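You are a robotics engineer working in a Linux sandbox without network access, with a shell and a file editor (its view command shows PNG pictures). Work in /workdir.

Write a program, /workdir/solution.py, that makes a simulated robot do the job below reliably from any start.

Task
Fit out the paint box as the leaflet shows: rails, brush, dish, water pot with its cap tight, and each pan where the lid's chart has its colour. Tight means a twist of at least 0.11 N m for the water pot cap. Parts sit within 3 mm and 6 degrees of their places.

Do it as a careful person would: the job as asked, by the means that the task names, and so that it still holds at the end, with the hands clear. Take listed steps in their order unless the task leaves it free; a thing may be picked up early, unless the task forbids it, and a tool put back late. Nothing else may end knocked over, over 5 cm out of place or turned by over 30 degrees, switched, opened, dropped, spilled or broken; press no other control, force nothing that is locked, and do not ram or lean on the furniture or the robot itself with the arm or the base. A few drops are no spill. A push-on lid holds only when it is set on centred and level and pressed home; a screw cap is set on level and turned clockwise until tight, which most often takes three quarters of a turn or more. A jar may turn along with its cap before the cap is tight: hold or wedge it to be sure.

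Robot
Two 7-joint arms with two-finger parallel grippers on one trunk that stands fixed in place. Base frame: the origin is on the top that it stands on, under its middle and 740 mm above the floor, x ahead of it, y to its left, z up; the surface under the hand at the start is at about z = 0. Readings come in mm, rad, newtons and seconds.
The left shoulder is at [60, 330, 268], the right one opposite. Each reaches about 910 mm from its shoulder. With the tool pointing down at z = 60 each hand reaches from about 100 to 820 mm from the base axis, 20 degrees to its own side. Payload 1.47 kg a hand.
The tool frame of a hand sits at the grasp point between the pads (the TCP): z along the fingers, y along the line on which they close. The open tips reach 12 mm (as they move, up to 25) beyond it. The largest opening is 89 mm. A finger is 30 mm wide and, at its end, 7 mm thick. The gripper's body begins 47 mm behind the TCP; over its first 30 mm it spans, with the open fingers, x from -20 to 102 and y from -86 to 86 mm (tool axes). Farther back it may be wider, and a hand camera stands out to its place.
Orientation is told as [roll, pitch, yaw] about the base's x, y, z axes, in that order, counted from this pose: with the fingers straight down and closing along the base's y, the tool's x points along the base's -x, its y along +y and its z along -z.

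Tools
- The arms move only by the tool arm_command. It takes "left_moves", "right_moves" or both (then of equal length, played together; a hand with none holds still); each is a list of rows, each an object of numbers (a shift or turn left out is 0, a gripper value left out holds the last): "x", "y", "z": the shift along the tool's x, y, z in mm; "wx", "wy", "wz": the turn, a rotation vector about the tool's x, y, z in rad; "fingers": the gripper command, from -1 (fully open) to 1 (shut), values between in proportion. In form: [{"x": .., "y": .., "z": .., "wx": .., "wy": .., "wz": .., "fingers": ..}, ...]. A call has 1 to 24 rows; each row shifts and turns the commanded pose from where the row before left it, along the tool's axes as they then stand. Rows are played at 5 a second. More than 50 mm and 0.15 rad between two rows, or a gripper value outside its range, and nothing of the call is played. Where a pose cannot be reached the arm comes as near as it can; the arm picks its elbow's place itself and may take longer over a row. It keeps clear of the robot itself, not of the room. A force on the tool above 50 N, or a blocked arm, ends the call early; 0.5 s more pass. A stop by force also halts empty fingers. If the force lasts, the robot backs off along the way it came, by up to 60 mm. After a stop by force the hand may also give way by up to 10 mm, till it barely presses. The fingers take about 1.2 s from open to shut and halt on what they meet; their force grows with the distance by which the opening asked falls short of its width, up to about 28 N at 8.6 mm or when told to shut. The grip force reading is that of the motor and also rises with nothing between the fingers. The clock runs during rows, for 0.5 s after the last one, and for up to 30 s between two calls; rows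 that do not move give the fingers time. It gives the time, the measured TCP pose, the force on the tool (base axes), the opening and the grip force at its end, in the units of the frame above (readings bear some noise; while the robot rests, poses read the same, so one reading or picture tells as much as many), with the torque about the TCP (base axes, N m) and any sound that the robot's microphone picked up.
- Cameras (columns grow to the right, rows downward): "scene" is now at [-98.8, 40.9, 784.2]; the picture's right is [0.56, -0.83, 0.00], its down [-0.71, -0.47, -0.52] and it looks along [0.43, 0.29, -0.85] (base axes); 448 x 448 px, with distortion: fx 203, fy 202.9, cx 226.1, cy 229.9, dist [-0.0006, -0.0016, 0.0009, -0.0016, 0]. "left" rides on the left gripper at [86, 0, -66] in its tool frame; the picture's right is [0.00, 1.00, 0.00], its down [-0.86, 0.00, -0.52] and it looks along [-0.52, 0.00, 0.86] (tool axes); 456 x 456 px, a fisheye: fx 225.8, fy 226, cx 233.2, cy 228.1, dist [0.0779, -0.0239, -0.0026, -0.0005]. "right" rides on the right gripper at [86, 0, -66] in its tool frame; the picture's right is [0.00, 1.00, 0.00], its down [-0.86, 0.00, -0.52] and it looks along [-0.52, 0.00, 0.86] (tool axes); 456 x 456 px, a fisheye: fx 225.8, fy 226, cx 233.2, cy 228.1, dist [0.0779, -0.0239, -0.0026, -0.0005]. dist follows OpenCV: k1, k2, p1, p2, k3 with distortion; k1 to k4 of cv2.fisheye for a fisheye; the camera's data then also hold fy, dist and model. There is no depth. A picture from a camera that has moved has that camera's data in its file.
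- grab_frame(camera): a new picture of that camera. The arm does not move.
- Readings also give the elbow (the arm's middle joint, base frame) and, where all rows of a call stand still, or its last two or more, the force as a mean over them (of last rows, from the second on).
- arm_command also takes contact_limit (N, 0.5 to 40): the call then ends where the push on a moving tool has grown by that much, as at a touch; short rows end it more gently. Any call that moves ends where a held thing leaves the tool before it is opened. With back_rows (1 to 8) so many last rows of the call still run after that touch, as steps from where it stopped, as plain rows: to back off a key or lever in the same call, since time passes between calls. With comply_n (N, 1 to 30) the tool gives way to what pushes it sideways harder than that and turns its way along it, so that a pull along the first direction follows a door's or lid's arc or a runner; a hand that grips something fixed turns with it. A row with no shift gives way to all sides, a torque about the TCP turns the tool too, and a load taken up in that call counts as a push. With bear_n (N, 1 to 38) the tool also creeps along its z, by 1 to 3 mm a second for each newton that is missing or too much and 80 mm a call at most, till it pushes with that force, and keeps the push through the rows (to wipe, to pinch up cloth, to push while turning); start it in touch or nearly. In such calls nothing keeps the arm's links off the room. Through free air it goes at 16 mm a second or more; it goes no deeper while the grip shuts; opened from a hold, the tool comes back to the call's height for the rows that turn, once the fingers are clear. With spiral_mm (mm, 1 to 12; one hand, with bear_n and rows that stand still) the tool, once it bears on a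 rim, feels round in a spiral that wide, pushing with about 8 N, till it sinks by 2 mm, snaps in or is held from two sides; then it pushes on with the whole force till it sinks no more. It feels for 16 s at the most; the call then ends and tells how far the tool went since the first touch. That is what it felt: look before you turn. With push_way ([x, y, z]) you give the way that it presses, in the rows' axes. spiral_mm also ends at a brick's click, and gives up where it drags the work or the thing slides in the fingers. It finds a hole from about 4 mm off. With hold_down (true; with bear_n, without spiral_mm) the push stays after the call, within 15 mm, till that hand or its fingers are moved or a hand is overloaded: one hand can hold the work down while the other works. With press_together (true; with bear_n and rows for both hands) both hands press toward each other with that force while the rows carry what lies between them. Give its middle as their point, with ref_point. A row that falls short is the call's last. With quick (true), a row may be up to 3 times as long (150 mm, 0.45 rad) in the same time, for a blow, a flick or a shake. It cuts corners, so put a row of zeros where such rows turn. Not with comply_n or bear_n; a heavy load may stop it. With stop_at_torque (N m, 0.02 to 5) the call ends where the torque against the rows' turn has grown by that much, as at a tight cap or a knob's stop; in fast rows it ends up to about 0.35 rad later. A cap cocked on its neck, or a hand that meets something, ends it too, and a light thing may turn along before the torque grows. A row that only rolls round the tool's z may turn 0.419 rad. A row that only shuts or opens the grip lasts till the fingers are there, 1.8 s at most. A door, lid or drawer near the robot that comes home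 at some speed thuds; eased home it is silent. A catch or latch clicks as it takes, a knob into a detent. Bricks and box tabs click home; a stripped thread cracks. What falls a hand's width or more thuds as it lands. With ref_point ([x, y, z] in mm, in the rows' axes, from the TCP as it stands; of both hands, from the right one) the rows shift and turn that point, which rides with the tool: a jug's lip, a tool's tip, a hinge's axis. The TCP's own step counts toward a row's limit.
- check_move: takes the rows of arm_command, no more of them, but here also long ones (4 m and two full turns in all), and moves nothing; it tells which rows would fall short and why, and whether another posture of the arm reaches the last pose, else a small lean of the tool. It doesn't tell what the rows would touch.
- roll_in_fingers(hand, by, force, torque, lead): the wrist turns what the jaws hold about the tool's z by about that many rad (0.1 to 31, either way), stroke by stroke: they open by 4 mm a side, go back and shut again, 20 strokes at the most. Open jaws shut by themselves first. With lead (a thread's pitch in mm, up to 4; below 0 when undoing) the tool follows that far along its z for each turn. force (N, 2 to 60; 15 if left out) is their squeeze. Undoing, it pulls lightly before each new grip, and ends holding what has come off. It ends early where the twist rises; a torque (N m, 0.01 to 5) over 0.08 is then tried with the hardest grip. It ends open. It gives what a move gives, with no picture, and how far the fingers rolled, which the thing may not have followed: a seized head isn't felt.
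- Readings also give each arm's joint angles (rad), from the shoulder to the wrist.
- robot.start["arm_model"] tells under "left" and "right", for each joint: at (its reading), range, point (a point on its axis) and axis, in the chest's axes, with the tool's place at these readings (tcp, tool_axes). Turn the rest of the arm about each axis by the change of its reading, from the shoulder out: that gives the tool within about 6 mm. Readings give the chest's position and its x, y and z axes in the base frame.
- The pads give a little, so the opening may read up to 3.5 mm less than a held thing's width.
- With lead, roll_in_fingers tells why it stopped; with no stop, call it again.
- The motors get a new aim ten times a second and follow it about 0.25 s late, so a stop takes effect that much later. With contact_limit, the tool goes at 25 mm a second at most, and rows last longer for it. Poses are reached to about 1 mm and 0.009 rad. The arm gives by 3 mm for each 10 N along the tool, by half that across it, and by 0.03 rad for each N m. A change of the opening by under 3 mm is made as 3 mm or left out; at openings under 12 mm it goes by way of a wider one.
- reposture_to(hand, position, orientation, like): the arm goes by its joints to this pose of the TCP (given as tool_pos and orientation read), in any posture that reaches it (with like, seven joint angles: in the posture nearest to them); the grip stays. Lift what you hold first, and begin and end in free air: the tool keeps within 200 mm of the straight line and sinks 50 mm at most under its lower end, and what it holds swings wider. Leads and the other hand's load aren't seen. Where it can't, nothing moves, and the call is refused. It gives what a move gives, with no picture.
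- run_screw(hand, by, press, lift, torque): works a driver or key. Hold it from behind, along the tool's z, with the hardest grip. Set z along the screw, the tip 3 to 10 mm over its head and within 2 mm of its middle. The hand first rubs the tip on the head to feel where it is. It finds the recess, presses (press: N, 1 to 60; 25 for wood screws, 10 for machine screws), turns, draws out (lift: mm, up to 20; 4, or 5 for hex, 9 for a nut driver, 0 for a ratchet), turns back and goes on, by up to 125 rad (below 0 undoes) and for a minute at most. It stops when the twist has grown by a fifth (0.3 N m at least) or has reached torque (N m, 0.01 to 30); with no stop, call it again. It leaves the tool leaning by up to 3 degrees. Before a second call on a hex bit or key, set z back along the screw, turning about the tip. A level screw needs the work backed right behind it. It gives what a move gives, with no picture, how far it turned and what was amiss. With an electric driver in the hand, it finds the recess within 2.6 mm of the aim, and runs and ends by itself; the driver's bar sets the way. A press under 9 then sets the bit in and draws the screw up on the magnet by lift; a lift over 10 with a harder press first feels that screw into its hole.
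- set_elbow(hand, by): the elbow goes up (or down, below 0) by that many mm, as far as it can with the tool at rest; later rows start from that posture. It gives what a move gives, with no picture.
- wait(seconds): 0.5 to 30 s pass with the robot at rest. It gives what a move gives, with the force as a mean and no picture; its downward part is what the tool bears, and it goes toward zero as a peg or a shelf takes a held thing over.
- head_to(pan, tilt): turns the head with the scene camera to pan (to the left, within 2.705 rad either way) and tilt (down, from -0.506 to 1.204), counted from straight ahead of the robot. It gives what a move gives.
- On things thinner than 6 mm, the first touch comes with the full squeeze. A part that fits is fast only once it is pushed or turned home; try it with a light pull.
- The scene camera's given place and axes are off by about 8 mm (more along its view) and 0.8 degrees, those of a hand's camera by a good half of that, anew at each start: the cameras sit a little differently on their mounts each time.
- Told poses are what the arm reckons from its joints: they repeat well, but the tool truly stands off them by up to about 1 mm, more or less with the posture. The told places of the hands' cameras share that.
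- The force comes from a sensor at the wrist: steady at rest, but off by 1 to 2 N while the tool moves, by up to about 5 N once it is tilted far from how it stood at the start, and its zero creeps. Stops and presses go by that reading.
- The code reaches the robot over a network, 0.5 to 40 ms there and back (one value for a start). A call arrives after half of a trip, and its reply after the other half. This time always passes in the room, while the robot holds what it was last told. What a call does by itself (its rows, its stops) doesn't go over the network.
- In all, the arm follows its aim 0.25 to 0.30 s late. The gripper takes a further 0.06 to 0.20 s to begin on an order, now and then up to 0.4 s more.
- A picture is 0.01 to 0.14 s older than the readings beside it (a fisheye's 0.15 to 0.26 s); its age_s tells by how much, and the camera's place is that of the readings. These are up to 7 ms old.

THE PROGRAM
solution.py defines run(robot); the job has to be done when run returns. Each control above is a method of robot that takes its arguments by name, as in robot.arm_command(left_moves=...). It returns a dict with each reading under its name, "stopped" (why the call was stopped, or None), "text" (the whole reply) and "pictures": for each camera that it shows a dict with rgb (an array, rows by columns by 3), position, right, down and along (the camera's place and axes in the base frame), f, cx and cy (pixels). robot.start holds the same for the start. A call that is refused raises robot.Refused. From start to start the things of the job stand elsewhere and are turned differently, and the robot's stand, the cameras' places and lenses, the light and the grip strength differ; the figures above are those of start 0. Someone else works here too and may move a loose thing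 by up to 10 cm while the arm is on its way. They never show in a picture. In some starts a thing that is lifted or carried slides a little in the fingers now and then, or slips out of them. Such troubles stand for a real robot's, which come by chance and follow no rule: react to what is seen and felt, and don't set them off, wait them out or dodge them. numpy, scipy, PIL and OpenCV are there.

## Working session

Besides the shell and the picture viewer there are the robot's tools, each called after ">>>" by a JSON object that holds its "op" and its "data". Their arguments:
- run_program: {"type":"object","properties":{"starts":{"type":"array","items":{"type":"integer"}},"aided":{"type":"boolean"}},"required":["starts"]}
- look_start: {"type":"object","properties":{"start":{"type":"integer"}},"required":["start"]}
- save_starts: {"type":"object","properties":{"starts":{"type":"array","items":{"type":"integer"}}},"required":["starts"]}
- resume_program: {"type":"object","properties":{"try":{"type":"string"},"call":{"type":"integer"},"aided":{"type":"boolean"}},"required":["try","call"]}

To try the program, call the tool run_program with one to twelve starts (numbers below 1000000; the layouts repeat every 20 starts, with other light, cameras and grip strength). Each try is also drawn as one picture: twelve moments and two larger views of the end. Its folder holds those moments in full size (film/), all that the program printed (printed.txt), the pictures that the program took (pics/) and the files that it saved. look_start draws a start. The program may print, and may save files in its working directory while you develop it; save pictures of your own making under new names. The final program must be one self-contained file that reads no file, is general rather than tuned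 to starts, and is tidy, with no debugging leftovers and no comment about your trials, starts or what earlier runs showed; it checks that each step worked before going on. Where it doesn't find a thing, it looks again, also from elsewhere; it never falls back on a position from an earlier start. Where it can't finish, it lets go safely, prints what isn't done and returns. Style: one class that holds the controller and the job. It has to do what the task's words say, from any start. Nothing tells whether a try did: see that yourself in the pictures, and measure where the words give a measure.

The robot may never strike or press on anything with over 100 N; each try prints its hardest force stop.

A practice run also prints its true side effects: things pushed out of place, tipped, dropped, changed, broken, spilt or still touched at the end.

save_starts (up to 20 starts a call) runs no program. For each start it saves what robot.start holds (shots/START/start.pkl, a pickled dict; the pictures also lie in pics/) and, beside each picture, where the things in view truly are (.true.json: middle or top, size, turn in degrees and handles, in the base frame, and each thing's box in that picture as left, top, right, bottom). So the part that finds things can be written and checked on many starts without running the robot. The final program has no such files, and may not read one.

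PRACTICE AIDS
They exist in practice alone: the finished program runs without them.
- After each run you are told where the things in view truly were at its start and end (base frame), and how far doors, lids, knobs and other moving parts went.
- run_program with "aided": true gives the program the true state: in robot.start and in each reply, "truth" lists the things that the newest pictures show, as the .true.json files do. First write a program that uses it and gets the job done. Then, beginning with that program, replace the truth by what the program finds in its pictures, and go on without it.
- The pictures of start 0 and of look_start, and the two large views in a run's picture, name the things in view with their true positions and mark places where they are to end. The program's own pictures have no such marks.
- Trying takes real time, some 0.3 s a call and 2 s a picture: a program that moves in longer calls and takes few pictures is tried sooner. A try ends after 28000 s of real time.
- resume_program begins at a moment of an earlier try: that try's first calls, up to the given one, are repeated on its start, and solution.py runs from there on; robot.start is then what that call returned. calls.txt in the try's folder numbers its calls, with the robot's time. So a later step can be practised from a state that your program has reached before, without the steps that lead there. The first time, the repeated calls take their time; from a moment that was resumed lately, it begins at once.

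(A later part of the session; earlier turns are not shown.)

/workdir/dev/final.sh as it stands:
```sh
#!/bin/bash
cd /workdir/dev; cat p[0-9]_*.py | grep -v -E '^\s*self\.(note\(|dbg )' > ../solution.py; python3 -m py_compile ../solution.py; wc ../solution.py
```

View /tmp/o.png

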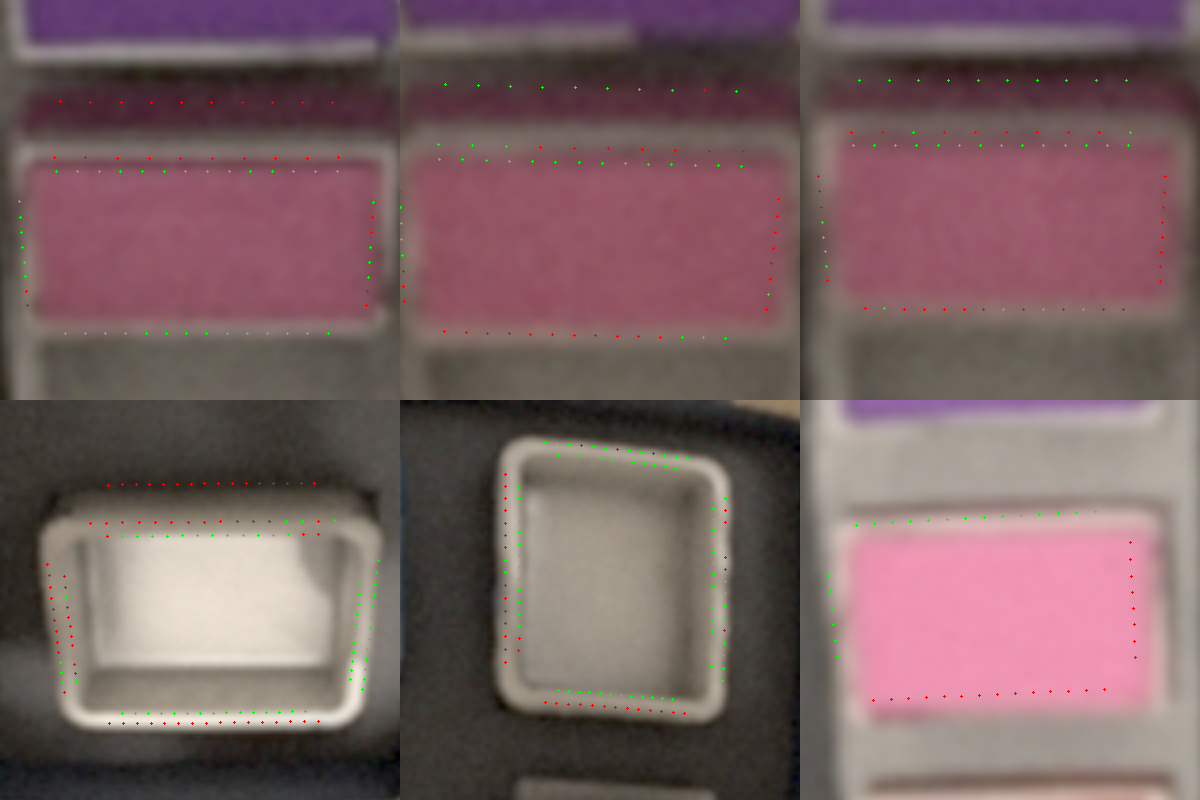

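```bash
cd /workdir/dev; ./final.sh; cp ../solution.py clean_v4.txt; grep -n -E "note\(|dbg|pickle|open\(" ../solution.py
```

```text
 1289  8989 72118 ../solution.py
```

>>> {"op": "run_program", "data": {"starts": [37,39,40,41,42,43,44,45,47,49,50,51]}}

```text
start 37: the program ran to its end; ended at 587 s after 425 calls; force stops 0; side effects: none; picture: runs/032_start37/film.png
truly, at the start (base frame, mm): pan rail middle [328.0, 630.0, 16.0], turned -90.0 degrees; pan rail middle [328.0, 150.0, 16.0], turned -90.0 degrees; yellow paint pan middle [255.0, 590.0, 15.0], turned -90.0 degrees; orange paint pan middle [190.0, 100.0, 15.0], turned -90.0 degrees; red paint pan middle [190.0, 620.0, 15.0], turned -90.0 degrees; pink paint pan middle [255.0, 130.0, 15.0], turned -90.0 degrees; purple paint pan middle [190.0, 220.0, 15.0], turned -90.0 degrees; blue paint pan middle [255.0, 650.0, 15.0], turned -90.0 degrees; teal paint pan middle [190.0, 160.0, 15.0], turned -90.0 degrees; green paint pan middle [190.0, 560.0, 15.0], turned -90.0 degrees; brown paint pan middle [255.0, 190.0, 15.0], turned -90.0 degrees; black paint pan middle [190.0, 680.0, 15.0], turned -90.0 degrees; red travel brush middle [400.0, 630.0, 23.0], turned -90.0 degrees; square mixing dish middle [405.0, 75.0, 17.0], turned -90.0 degrees; square water pot middle [405.0, 200.0, 24.0], turned -90.0 degrees; water pot cap middle [405.0, 140.0, 14.0], turned -90.0 degrees
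truly, at the end (base frame, mm): pan rail middle [259.0, 425.0, 20.0], turned -90.0 degrees; pan rail middle [199.0, 425.0, 20.0], turned -91.0 degrees; yellow paint pan middle [259.0, 479.0, 29.0], turned -90.0 degrees; orange paint pan middle [259.0, 452.0, 29.0], turned -90.0 degrees; red paint pan middle [259.0, 425.0, 29.0], turned -90.0 degrees; pink paint pan middle [259.0, 398.0, 29.0], turned -91.0 degrees; purple paint pan middle [259.0, 371.0, 29.0], turned -90.0 degrees; blue paint pan middle [199.0, 479.0, 29.0], turned -91.0 degrees; teal paint pan middle [199.0, 452.0, 29.0], turned -91.0 degrees; green paint pan middle [198.0, 425.0, 29.0], turned -90.0 degrees; brown paint pan middle [198.0, 398.0, 29.0], turned -90.0 degrees; black paint pan middle [198.0, 371.0, 29.0], turned -90.0 degrees; red travel brush middle [229.0, 424.0, 33.0], turned -90.0 degrees; square mixing dish middle [199.0, 317.0, 21.0], turned -90.0 degrees; square water pot middle [257.0, 316.0, 28.0], turned -89.0 degrees; water pot cap middle [257.0, 316.0, 39.0], turned 91.0 degrees
The paint box is fitted out and the cap is tight.

start 39: the program ran to its end; ended at 514 s after 378 calls; force stops 0; side effects: none; picture: runs/032_start39/film.png
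truly, at the start (base frame, mm): pan rail middle [328.0, 630.0, 16.0], turned -90.0 degrees; pan rail middle [328.0, 150.0, 16.0], turned -90.0 degrees; yellow paint pan middle [255.0, 590.0, 15.0], turned -90.0 degrees; orange paint pan middle [190.0, 100.0, 15.0], turned -90.0 degrees; red paint pan middle [190.0, 620.0, 15.0], turned -90.0 degrees; pink paint pan middle [255.0, 130.0, 15.0], turned -90.0 degrees; purple paint pan middle [190.0, 220.0, 15.0], turned -90.0 degrees; blue paint pan middle [255.0, 650.0, 15.0], turned -90.0 degrees; teal paint pan middle [190.0, 160.0, 15.0], turned -90.0 degrees; green paint pan middle [190.0, 560.0, 15.0], turned -90.0 degrees; brown paint pan middle [255.0, 190.0, 15.0], turned -90.0 degrees; black paint pan middle [190.0, 680.0, 15.0], turned -90.0 degrees; red travel brush middle [400.0, 630.0, 23.0], turned -90.0 degrees; square mixing dish middle [405.0, 75.0, 17.0], turned -90.0 degrees; square water pot middle [405.0, 200.0, 24.0], turned -90.0 degrees; water pot cap middle [405.0, 140.0, 14.0], turned -90.0 degrees
truly, at the end (base frame, mm): pan rail middle [259.0, 425.0, 20.0], turned -90.0 degrees; pan rail middle [199.0, 425.0, 20.0], turned -90.0 degrees; yellow paint pan middle [259.0, 479.0, 29.0], turned -90.0 degrees; orange paint pan middle [259.0, 452.0, 29.0], turned -90.0 degrees; red paint pan middle [259.0, 425.0, 29.0], turned -90.0 degrees; pink paint pan middle [259.0, 398.0, 29.0], turned -90.0 degrees; purple paint pan middle [259.0, 371.0, 29.0], turned -90.0 degrees; blue paint pan middle [199.0, 479.0, 29.0], turned -90.0 degrees; teal paint pan middle [199.0, 452.0, 29.0], turned -90.0 degrees; green paint pan middle [199.0, 425.0, 29.0], turned -90.0 degrees; brown paint pan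 middle [198.0, 398.0, 29.0], turned -90.0 degrees; black paint pan middle [198.0, 371.0, 29.0], turned -90.0 degrees; red travel brush middle [229.0, 426.0, 33.0], turned -90.0 degrees; square mixing dish middle [200.0, 317.0, 21.0], turned -90.0 degrees; square water pot middle [258.0, 316.0, 28.0], turned -89.0 degrees; water pot cap middle [258.0, 316.0, 39.0], turned 91.0 degrees
The paint box is fitted out and the cap is tight.

start 40: the program ran to its end; ended at 591 s after 417 calls; force stops 0; side effects: none; picture: runs/032_start40/film.png
truly, at the start (base frame, mm): pan rail middle [328.0, 630.0, 16.0], turned -90.0 degrees; pan rail middle [328.0, 150.0, 16.0], turned -90.0 degrees; yellow paint pan middle [255.0, 590.0, 15.0], turned -90.0 degrees; orange paint pan middle [190.0, 100.0, 15.0], turned -90.0 degrees; red paint pan middle [190.0, 620.0, 15.0], turned -90.0 degrees; pink paint pan middle [255.0, 130.0, 15.0], turned -90.0 degrees; purple paint pan middle [190.0, 220.0, 15.0], turned -90.0 degrees; blue paint pan middle [255.0, 650.0, 15.0], turned -90.0 degrees; teal paint pan middle [190.0, 160.0, 15.0], turned -90.0 degrees; green paint pan middle [190.0, 560.0, 15.0], turned -90.0 degrees; brown paint pan middle [255.0, 190.0, 15.0], turned -90.0 degrees; black paint pan middle [190.0, 680.0, 15.0], turned -90.0 degrees; red travel brush middle [400.0, 630.0, 23.0], turned -90.0 degrees; square mixing dish middle [405.0, 75.0, 17.0], turned -90.0 degrees; square water pot middle [405.0, 200.0, 24.0], turned -90.0 degrees; water pot cap middle [405.0, 140.0, 14.0], turned -90.0 degrees
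truly, at the end (base frame, mm): pan rail middle [259.0, 424.0, 20.0], turned -90.0 degrees; pan rail middle [198.0, 425.0, 20.0], turned -90.0 degrees; yellow paint pan middle [260.0, 478.0, 29.0], turned -90.0 degrees; orange paint pan middle [259.0, 451.0, 29.0], turned -90.0 degrees; red paint pan middle [259.0, 423.0, 29.0], turned -90.0 degrees; pink paint pan middle [259.0, 397.0, 29.0], turned -90.0 degrees; purple paint pan middle [259.0, 370.0, 29.0], turned -90.0 degrees; blue paint pan middle [198.0, 479.0, 29.0], turned -91.0 degrees; teal paint pan middle [198.0, 452.0, 29.0], turned -90.0 degrees; green paint pan middle [198.0, 425.0, 29.0], turned -90.0 degrees; brown paint pan middle [198.0, 398.0, 29.0], turned -90.0 degrees; black paint pan middle [198.0, 371.0, 29.0], turned -91.0 degrees; red travel brush middle [229.0, 425.0, 33.0], turned -90.0 degrees; square mixing dish middle [199.0, 317.0, 21.0], turned -91.0 degrees; square water pot middle [257.0, 316.0, 28.0], turned -90.0 degrees; water pot cap middle [257.0, 316.0, 39.0], turned 91.0 degrees
The paint box is fitted out and the cap is tight.

start 41: the program ran to its end; ended at 816 s after 553 calls; force stops 0; side effects: none; picture: runs/032_start41/film.png
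truly, at the start (base frame, mm): pan rail middle [328.0, 630.0, 16.0], turned -90.0 degrees; pan rail middle [328.0, 150.0, 16.0], turned -90.0 degrees; yellow paint pan middle [255.0, 590.0, 15.0], turned -90.0 degrees; orange paint pan middle [190.0, 100.0, 15.0], turned -90.0 degrees; red paint pan middle [190.0, 620.0, 15.0], turned -90.0 degrees; pink paint pan middle [255.0, 130.0, 15.0], turned -90.0 degrees; purple paint pan middle [190.0, 220.0, 15.0], turned -90.0 degrees; blue paint pan middle [255.0, 650.0, 15.0], turned -90.0 degrees; teal paint pan middle [190.0, 160.0, 15.0], turned -90.0 degrees; green paint pan middle [190.0, 560.0, 15.0], turned -90.0 degrees; brown paint pan middle [255.0, 190.0, 15.0], turned -90.0 degrees; black paint pan middle [190.0, 680.0, 15.0], turned -90.0 degrees; red travel brush middle [400.0, 630.0, 23.0], turned -90.0 degrees; square mixing dish middle [405.0, 75.0, 17.0], turned -90.0 degrees; square water pot middle [405.0, 200.0, 24.0], turned -90.0 degrees; water pot cap middle [405.0, 140.0, 14.0], turned -90.0 degrees
truly, at the end (base frame, mm): pan rail middle [259.0, 425.0, 20.0], turned -90.0 degrees; pan rail middle [199.0, 425.0, 20.0], turned -90.0 degrees; yellow paint pan middle [259.0, 479.0, 29.0], turned -90.0 degrees; orange paint pan middle [259.0, 452.0, 29.0], turned -90.0 degrees; red paint pan middle [259.0, 425.0, 29.0], turned -90.0 degrees; pink paint pan middle [259.0, 398.0, 29.0], turned -90.0 degrees; purple paint pan middle [259.0, 371.0, 29.0], turned -91.0 degrees; blue paint pan middle [199.0, 479.0, 29.0], turned -91.0 degrees; teal paint pan middle [199.0, 452.0, 29.0], turned -90.0 degrees; green paint pan middle [199.0, 425.0, 29.0], turned -90.0 degrees; brown paint pan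 middle [199.0, 398.0, 29.0], turned -90.0 degrees; black paint pan middle [199.0, 371.0, 29.0], turned -91.0 degrees; red travel brush middle [229.0, 424.0, 33.0], turned -91.0 degrees; square mixing dish middle [200.0, 316.0, 21.0], turned -90.0 degrees; square water pot middle [258.0, 317.0, 28.0], turned -90.0 degrees; water pot cap middle [258.0, 317.0, 39.0], turned 91.0 degrees
The paint box is fitted out and the cap is tight.

start 42: the program ran to its end; ended at 550 s after 390 calls; force stops 0; side effects: none; picture: runs/032_start42/film.png
truly, at the start (base frame, mm): pan rail middle [328.0, 630.0, 16.0], turned -90.0 degrees; pan rail middle [328.0, 150.0, 16.0], turned -90.0 degrees; yellow paint pan middle [255.0, 590.0, 15.0], turned -90.0 degrees; orange paint pan middle [190.0, 100.0, 15.0], turned -90.0 degrees; red paint pan middle [190.0, 620.0, 15.0], turned -90.0 degrees; pink paint pan middle [255.0, 130.0, 15.0], turned -90.0 degrees; purple paint pan middle [190.0, 220.0, 15.0], turned -90.0 degrees; blue paint pan middle [255.0, 650.0, 15.0], turned -90.0 degrees; teal paint pan middle [190.0, 160.0, 15.0], turned -90.0 degrees; green paint pan middle [190.0, 560.0, 15.0], turned -90.0 degrees; brown paint pan middle [255.0, 190.0, 15.0], turned -90.0 degrees; black paint pan middle [190.0, 680.0, 15.0], turned -90.0 degrees; red travel brush middle [400.0, 630.0, 23.0], turned -90.0 degrees; square mixing dish middle [405.0, 75.0, 17.0], turned -90.0 degrees; square water pot middle [405.0, 200.0, 24.0], turned -90.0 degrees; water pot cap middle [405.0, 140.0, 14.0], turned -90.0 degrees
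truly, at the end (base frame, mm): pan rail middle [259.0, 425.0, 20.0], turned -90.0 degrees; pan rail middle [198.0, 425.0, 20.0], turned -90.0 degrees; yellow paint pan middle [259.0, 479.0, 29.0], turned -90.0 degrees; orange paint pan middle [259.0, 452.0, 29.0], turned -90.0 degrees; red paint pan middle [259.0, 425.0, 29.0], turned -90.0 degrees; pink paint pan middle [259.0, 398.0, 29.0], turned -90.0 degrees; purple paint pan middle [259.0, 371.0, 29.0], turned -90.0 degrees; blue paint pan middle [199.0, 479.0, 29.0], turned -90.0 degrees; teal paint pan middle [198.0, 451.0, 29.0], turned -90.0 degrees; green paint pan middle [199.0, 425.0, 29.0], turned -90.0 degrees; brown paint pan middle [198.0, 397.0, 29.0], turned -90.0 degrees; black paint pan middle [198.0, 371.0, 29.0], turned -90.0 degrees; red travel brush middle [229.0, 425.0, 33.0], turned -91.0 degrees; square mixing dish middle [200.0, 317.0, 21.0], turned -90.0 degrees; square water pot middle [258.0, 316.0, 28.0], turned -89.0 degrees; water pot cap middle [258.0, 316.0, 39.0], turned 92.0 degrees
The paint box is fitted out and the cap is tight.

start 43: the program ran to its end; ended at 749 s after 530 calls; force stops 0; side effects: none; picture: runs/032_start43/film.png
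truly, at the start (base frame, mm): pan rail middle [328.0, 630.0, 16.0], turned -90.0 degrees; pan rail middle [328.0, 150.0, 16.0], turned -90.0 degrees; yellow paint pan middle [255.0, 590.0, 15.0], turned -90.0 degrees; orange paint pan middle [190.0, 100.0, 15.0], turned -90.0 degrees; red paint pan middle [190.0, 620.0, 15.0], turned -90.0 degrees; pink paint pan middle [255.0, 130.0, 15.0], turned -90.0 degrees; purple paint pan middle [190.0, 220.0, 15.0], turned -90.0 degrees; blue paint pan middle [255.0, 650.0, 15.0], turned -90.0 degrees; teal paint pan middle [190.0, 160.0, 15.0], turned -90.0 degrees; green paint pan middle [190.0, 560.0, 15.0], turned -90.0 degrees; brown paint pan middle [255.0, 190.0, 15.0], turned -90.0 degrees; black paint pan middle [190.0, 680.0, 15.0], turned -90.0 degrees; red travel brush middle [400.0, 630.0, 23.0], turned -90.0 degrees; square mixing dish middle [405.0, 75.0, 17.0], turned -90.0 degrees; square water pot middle [405.0, 200.0, 24.0], turned -90.0 degrees; water pot cap middle [405.0, 140.0, 14.0], turned -90.0 degrees
truly, at the end (base frame, mm): pan rail middle [259.0, 425.0, 20.0], turned -90.0 degrees; pan rail middle [199.0, 424.0, 20.0], turned -90.0 degrees; yellow paint pan middle [259.0, 479.0, 29.0], turned -90.0 degrees; orange paint pan middle [259.0, 452.0, 29.0], turned -90.0 degrees; red paint pan middle [259.0, 425.0, 29.0], turned -90.0 degrees; pink paint pan middle [259.0, 398.0, 29.0], turned -90.0 degrees; purple paint pan middle [259.0, 371.0, 29.0], turned -90.0 degrees; blue paint pan middle [199.0, 479.0, 29.0], turned -90.0 degrees; teal paint pan middle [199.0, 451.0, 29.0], turned -90.0 degrees; green paint pan middle [199.0, 424.0, 29.0], turned -90.0 degrees; brown paint pan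 middle [199.0, 397.0, 29.0], turned -90.0 degrees; black paint pan middle [199.0, 371.0, 29.0], turned -90.0 degrees; red travel brush middle [229.0, 425.0, 33.0], turned -90.0 degrees; square mixing dish middle [199.0, 317.0, 21.0], turned -90.0 degrees; square water pot middle [258.0, 317.0, 28.0], turned -89.0 degrees; water pot cap middle [258.0, 317.0, 39.0], turned 91.0 degrees
The paint box is fitted out and the cap is tight.

start 44: the program ran to its end; ended at 633 s after 425 calls; force stops 0; side effects: none; picture: runs/032_start44/film.png
truly, at the start (base frame, mm): pan rail middle [328.0, 630.0, 16.0], turned -90.0 degrees; pan rail middle [328.0, 150.0, 16.0], turned -90.0 degrees; yellow paint pan middle [255.0, 590.0, 15.0], turned -90.0 degrees; orange paint pan middle [190.0, 100.0, 15.0], turned -90.0 degrees; red paint pan middle [190.0, 620.0, 15.0], turned -90.0 degrees; pink paint pan middle [255.0, 130.0, 15.0], turned -90.0 degrees; purple paint pan middle [190.0, 220.0, 15.0], turned -90.0 degrees; blue paint pan middle [255.0, 650.0, 15.0], turned -90.0 degrees; teal paint pan middle [190.0, 160.0, 15.0], turned -90.0 degrees; green paint pan middle [190.0, 560.0, 15.0], turned -90.0 degrees; brown paint pan middle [255.0, 190.0, 15.0], turned -90.0 degrees; black paint pan middle [190.0, 680.0, 15.0], turned -90.0 degrees; red travel brush middle [400.0, 630.0, 23.0], turned -90.0 degrees; square mixing dish middle [405.0, 75.0, 17.0], turned -90.0 degrees; square water pot middle [405.0, 200.0, 24.0], turned -90.0 degrees; water pot cap middle [405.0, 140.0, 14.0], turned -90.0 degrees
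truly, at the end (base frame, mm): pan rail middle [259.0, 425.0, 20.0], turned -90.0 degrees; pan rail middle [198.0, 425.0, 20.0], turned -90.0 degrees; yellow paint pan middle [259.0, 479.0, 29.0], turned -90.0 degrees; orange paint pan middle [259.0, 451.0, 29.0], turned -91.0 degrees; red paint pan middle [259.0, 424.0, 29.0], turned -90.0 degrees; pink paint pan middle [259.0, 398.0, 29.0], turned -90.0 degrees; purple paint pan middle [259.0, 371.0, 29.0], turned -90.0 degrees; blue paint pan middle [199.0, 479.0, 29.0], turned -91.0 degrees; teal paint pan middle [199.0, 452.0, 29.0], turned -91.0 degrees; green paint pan middle [199.0, 425.0, 29.0], turned -91.0 degrees; brown paint pan middle [198.0, 398.0, 29.0], turned -91.0 degrees; black paint pan middle [198.0, 371.0, 29.0], turned -91.0 degrees; red travel brush middle [229.0, 424.0, 33.0], turned -90.0 degrees; square mixing dish middle [199.0, 317.0, 21.0], turned -91.0 degrees; square water pot middle [257.0, 316.0, 28.0], turned -90.0 degrees; water pot cap middle [257.0, 316.0, 39.0], turned 91.0 degrees
The paint box is fitted out and the cap is tight.

start 45: the program ran to its end; ended at 543 s after 394 calls; force stops 0; side effects: none; picture: runs/032_start45/film.png
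truly, at the start (base frame, mm): pan rail middle [328.0, 630.0, 16.0], turned -90.0 degrees; pan rail middle [328.0, 150.0, 16.0], turned -90.0 degrees; yellow paint pan middle [255.0, 590.0, 15.0], turned -90.0 degrees; orange paint pan middle [190.0, 100.0, 15.0], turned -90.0 degrees; red paint pan middle [190.0, 620.0, 15.0], turned -90.0 degrees; pink paint pan middle [255.0, 130.0, 15.0], turned -90.0 degrees; purple paint pan middle [190.0, 220.0, 15.0], turned -90.0 degrees; blue paint pan middle [255.0, 650.0, 15.0], turned -90.0 degrees; teal paint pan middle [190.0, 160.0, 15.0], turned -90.0 degrees; green paint pan middle [190.0, 560.0, 15.0], turned -90.0 degrees; brown paint pan middle [255.0, 190.0, 15.0], turned -90.0 degrees; black paint pan middle [190.0, 680.0, 15.0], turned -90.0 degrees; red travel brush middle [400.0, 630.0, 23.0], turned -90.0 degrees; square mixing dish middle [405.0, 75.0, 17.0], turned -90.0 degrees; square water pot middle [405.0, 200.0, 24.0], turned -90.0 degrees; water pot cap middle [405.0, 140.0, 14.0], turned -90.0 degrees
truly, at the end (base frame, mm): pan rail middle [259.0, 425.0, 20.0], turned -90.0 degrees; pan rail middle [198.0, 425.0, 20.0], turned -90.0 degrees; yellow paint pan middle [259.0, 479.0, 29.0], turned -90.0 degrees; orange paint pan middle [259.0, 452.0, 29.0], turned -90.0 degrees; red paint pan middle [259.0, 425.0, 29.0], turned -90.0 degrees; pink paint pan middle [259.0, 398.0, 29.0], turned -90.0 degrees; purple paint pan middle [259.0, 370.0, 29.0], turned -90.0 degrees; blue paint pan middle [198.0, 479.0, 29.0], turned -90.0 degrees; teal paint pan middle [198.0, 452.0, 29.0], turned -90.0 degrees; green paint pan middle [198.0, 425.0, 29.0], turned -90.0 degrees; brown paint pan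 middle [198.0, 398.0, 29.0], turned -90.0 degrees; black paint pan middle [198.0, 371.0, 29.0], turned -91.0 degrees; red travel brush middle [229.0, 425.0, 33.0], turned -91.0 degrees; square mixing dish middle [198.0, 317.0, 21.0], turned -90.0 degrees; square water pot middle [257.0, 316.0, 28.0], turned -90.0 degrees; water pot cap middle [257.0, 316.0, 39.0], turned 90.0 degrees
truly, parts that move: paint box lid turns from 0 (shut) to 180 (open) degrees: 180 at the start, 180 to 180 on the way, 180 at the end
The paint box is fitted out and the cap is tight.

start 47: the program ran to its end; ended at 2050 s after 1096 calls; force stops 0; side effects: none; picture: runs/032_start47/film.png
truly, at the start (base frame, mm): pan rail middle [328.0, 630.0, 16.0], turned -90.0 degrees; pan rail middle [328.0, 150.0, 16.0], turned -90.0 degrees; yellow paint pan middle [255.0, 590.0, 15.0], turned -90.0 degrees; orange paint pan middle [190.0, 100.0, 15.0], turned -90.0 degrees; red paint pan middle [190.0, 620.0, 15.0], turned -90.0 degrees; pink paint pan middle [255.0, 130.0, 15.0], turned -90.0 degrees; purple paint pan middle [190.0, 220.0, 15.0], turned -90.0 degrees; blue paint pan middle [255.0, 650.0, 15.0], turned -90.0 degrees; teal paint pan middle [190.0, 160.0, 15.0], turned -90.0 degrees; green paint pan middle [190.0, 560.0, 15.0], turned -90.0 degrees; brown paint pan middle [255.0, 190.0, 15.0], turned -90.0 degrees; black paint pan middle [190.0, 680.0, 15.0], turned -90.0 degrees; red travel brush middle [400.0, 630.0, 23.0], turned -90.0 degrees; square mixing dish middle [405.0, 75.0, 17.0], turned -90.0 degrees; square water pot middle [405.0, 200.0, 24.0], turned -90.0 degrees; water pot cap middle [405.0, 140.0, 14.0], turned -90.0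 degrees
truly, at the end (base frame, mm): pan rail middle [259.0, 423.0, 20.0], turned -90.0 degrees; pan rail middle [198.0, 423.0, 20.0], turned -90.0 degrees; yellow paint pan middle [259.0, 477.0, 29.0], turned -90.0 degrees; orange paint pan middle [259.0, 450.0, 29.0], turned -90.0 degrees; red paint pan middle [259.0, 423.0, 29.0], turned -90.0 degrees; pink paint pan middle [259.0, 396.0, 29.0], turned -90.0 degrees; purple paint pan middle [259.0, 369.0, 29.0], turned -90.0 degrees; blue paint pan middle [199.0, 477.0, 29.0], turned -90.0 degrees; teal paint pan middle [199.0, 450.0, 29.0], turned -90.0 degrees; green paint pan middle [199.0, 423.0, 29.0], turned -90.0 degrees; brown paint pan middle [198.0, 396.0, 29.0], turned -90.0 degrees; black paint pan middle [199.0, 369.0, 29.0], turned -90.0 degrees; red travel brush middle [228.0, 424.0, 33.0], turned -91.0 degrees; square mixing dish middle [349.0, 332.0, 47.0], turned 163.0 degrees; square water pot middle [258.0, 315.0, 28.0], turned -90.0 degrees; water pot cap middle [258.0, 315.0, 39.0], turned 90.0 degrees
Not done: dish (it would not go in)

start 49: the program ran to its end; ended at 601 s after 431 calls; force stops 0; side effects: none; picture: runs/032_start49/film.png
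truly, at the start (base frame, mm): pan rail middle [328.0, 630.0, 16.0], turned -90.0 degrees; pan rail middle [328.0, 150.0, 16.0], turned -90.0 degrees; yellow paint pan middle [255.0, 590.0, 15.0], turned -90.0 degrees; orange paint pan middle [190.0, 100.0, 15.0], turned -90.0 degrees; red paint pan middle [190.0, 620.0, 15.0], turned -90.0 degrees; pink paint pan middle [255.0, 130.0, 15.0], turned -90.0 degrees; purple paint pan middle [190.0, 220.0, 15.0], turned -90.0 degrees; blue paint pan middle [255.0, 650.0, 15.0], turned -90.0 degrees; teal paint pan middle [190.0, 160.0, 15.0], turned -90.0 degrees; green paint pan middle [190.0, 560.0, 15.0], turned -90.0 degrees; brown paint pan middle [255.0, 190.0, 15.0], turned -90.0 degrees; black paint pan middle [190.0, 680.0, 15.0], turned -90.0 degrees; red travel brush middle [400.0, 630.0, 23.0], turned -90.0 degrees; square mixing dish middle [405.0, 75.0, 17.0], turned -90.0 degrees; square water pot middle [405.0, 200.0, 24.0], turned -90.0 degrees; water pot cap middle [405.0, 140.0, 14.0], turned -90.0 degrees
truly, at the end (base frame, mm): pan rail middle [258.0, 425.0, 20.0], turned -90.0 degrees; pan rail middle [199.0, 425.0, 20.0], turned -90.0 degrees; yellow paint pan middle [259.0, 479.0, 29.0], turned -90.0 degrees; orange paint pan middle [259.0, 452.0, 29.0], turned -90.0 degrees; red paint pan middle [258.0, 425.0, 29.0], turned -90.0 degrees; pink paint pan middle [258.0, 398.0, 29.0], turned -90.0 degrees; purple paint pan middle [258.0, 371.0, 29.0], turned -90.0 degrees; blue paint pan middle [199.0, 479.0, 29.0], turned -90.0 degrees; teal paint pan middle [199.0, 452.0, 29.0], turned -90.0 degrees; green paint pan middle [199.0, 425.0, 29.0], turned -91.0 degrees; brown paint pan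 middle [198.0, 398.0, 29.0], turned -90.0 degrees; black paint pan middle [198.0, 371.0, 29.0], turned -90.0 degrees; red travel brush middle [229.0, 426.0, 33.0], turned -90.0 degrees; square mixing dish middle [199.0, 317.0, 21.0], turned -90.0 degrees; square water pot middle [257.0, 316.0, 28.0], turned -89.0 degrees; water pot cap middle [257.0, 316.0, 39.0], turned 91.0 degrees
The paint box is fitted out and the cap is tight.

start 50: the program ran to its end; ended at 1000 s after 664 calls; force stops 0; side effects: none; picture: runs/032_start50/film.png
truly, at the start (base frame, mm): pan rail middle [328.0, 630.0, 16.0], turned -90.0 degrees; pan rail middle [328.0, 150.0, 16.0], turned -90.0 degrees; yellow paint pan middle [255.0, 590.0, 15.0], turned -90.0 degrees; orange paint pan middle [190.0, 100.0, 15.0], turned -90.0 degrees; red paint pan middle [190.0, 620.0, 15.0], turned -90.0 degrees; pink paint pan middle [255.0, 130.0, 15.0], turned -90.0 degrees; purple paint pan middle [190.0, 220.0, 15.0], turned -90.0 degrees; blue paint pan middle [255.0, 650.0, 15.0], turned -90.0 degrees; teal paint pan middle [190.0, 160.0, 15.0], turned -90.0 degrees; green paint pan middle [190.0, 560.0, 15.0], turned -90.0 degrees; brown paint pan middle [255.0, 190.0, 15.0], turned -90.0 degrees; black paint pan middle [190.0, 680.0, 15.0], turned -90.0 degrees; red travel brush middle [400.0, 630.0, 23.0], turned -90.0 degrees; square mixing dish middle [405.0, 75.0, 17.0], turned -90.0 degrees; square water pot middle [405.0, 200.0, 24.0], turned -90.0 degrees; water pot cap middle [405.0, 140.0, 14.0], turned -90.0 degrees
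truly, at the end (base frame, mm): pan rail middle [259.0, 425.0, 20.0], turned -90.0 degrees; pan rail middle [198.0, 425.0, 20.0], turned -90.0 degrees; yellow paint pan middle [259.0, 479.0, 29.0], turned -90.0 degrees; orange paint pan middle [259.0, 452.0, 29.0], turned -90.0 degrees; red paint pan middle [259.0, 425.0, 29.0], turned -90.0 degrees; pink paint pan middle [259.0, 397.0, 29.0], turned -90.0 degrees; purple paint pan middle [259.0, 371.0, 29.0], turned -90.0 degrees; blue paint pan middle [199.0, 479.0, 29.0], turned -90.0 degrees; teal paint pan middle [199.0, 452.0, 29.0], turned -91.0 degrees; green paint pan middle [199.0, 425.0, 29.0], turned -91.0 degrees; brown paint pan middle [198.0, 398.0, 29.0], turned -90.0 degrees; black paint pan middle [198.0, 371.0, 29.0], turned -91.0 degrees; red travel brush middle [229.0, 424.0, 33.0], turned -90.0 degrees; square mixing dish middle [329.0, 628.0, 17.0], turned 180.0 degrees; square water pot middle [257.0, 316.0, 28.0], turned -90.0 degrees; water pot cap middle [257.0, 316.0, 39.0], turned 91.0 degrees
truly, parts that move: paint box lid turns from 0 (shut) to 180 (open) degrees: 180 at the start, 180 to 180 on the way, 180 at the end
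Not done: dish (its place could not be seen)

start 51: the program ran to its end; ended at 683 s after 506 calls; force stops 0; side effects: none; picture: runs/032_start51/film.png
truly, at the start (base frame, mm): pan rail middle [328.0, 630.0, 16.0], turned -90.0 degrees; pan rail middle [328.0, 150.0, 16.0], turned -90.0 degrees; yellow paint pan middle [255.0, 590.0, 15.0], turned -90.0 degrees; orange paint pan middle [190.0, 100.0, 15.0], turned -90.0 degrees; red paint pan middle [190.0, 620.0, 15.0], turned -90.0 degrees; pink paint pan middle [255.0, 130.0, 15.0], turned -90.0 degrees; purple paint pan middle [190.0, 220.0, 15.0], turned -90.0 degrees; blue paint pan middle [255.0, 650.0, 15.0], turned -90.0 degrees; teal paint pan middle [190.0, 160.0, 15.0], turned -90.0 degrees; green paint pan middle [190.0, 560.0, 15.0], turned -90.0 degrees; brown paint pan middle [255.0, 190.0, 15.0], turned -90.0 degrees; black paint pan middle [190.0, 680.0, 15.0], turned -90.0 degrees; red travel brush middle [400.0, 630.0, 23.0], turned -90.0 degrees; square mixing dish middle [405.0, 75.0, 17.0], turned -90.0 degrees; square water pot middle [405.0, 200.0, 24.0], turned -90.0 degrees; water pot cap middle [405.0, 140.0, 14.0], turned -90.0 degrees
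truly, at the end (base frame, mm): pan rail middle [259.0, 425.0, 20.0], turned -90.0 degrees; pan rail middle [198.0, 425.0, 20.0], turned -90.0 degrees; yellow paint pan middle [259.0, 479.0, 29.0], turned -90.0 degrees; orange paint pan middle [259.0, 452.0, 29.0], turned -90.0 degrees; red paint pan middle [259.0, 425.0, 29.0], turned -90.0 degrees; pink paint pan middle [259.0, 398.0, 29.0], turned -90.0 degrees; purple paint pan middle [259.0, 371.0, 29.0], turned -90.0 degrees; blue paint pan middle [199.0, 479.0, 29.0], turned -90.0 degrees; teal paint pan middle [198.0, 452.0, 29.0], turned -90.0 degrees; green paint pan middle [198.0, 425.0, 29.0], turned -90.0 degrees; brown paint pan middle [198.0, 398.0, 29.0], turned -90.0 degrees; black paint pan middle [198.0, 371.0, 29.0], turned -90.0 degrees; red travel brush middle [228.0, 425.0, 33.0], turned -91.0 degrees; square mixing dish middle [199.0, 317.0, 21.0], turned -90.0 degrees; square water pot middle [258.0, 316.0, 28.0], turned -90.0 degrees; water pot cap middle [258.0, 316.0, 39.0], turned 90.0 degrees
truly, parts that move: paint box lid turns from 0 (shut) to 180 (open) degrees: 180 at the start, 180 to 180 on the way, 180 at the end
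The paint box is fitted out and the cap is tight.
```

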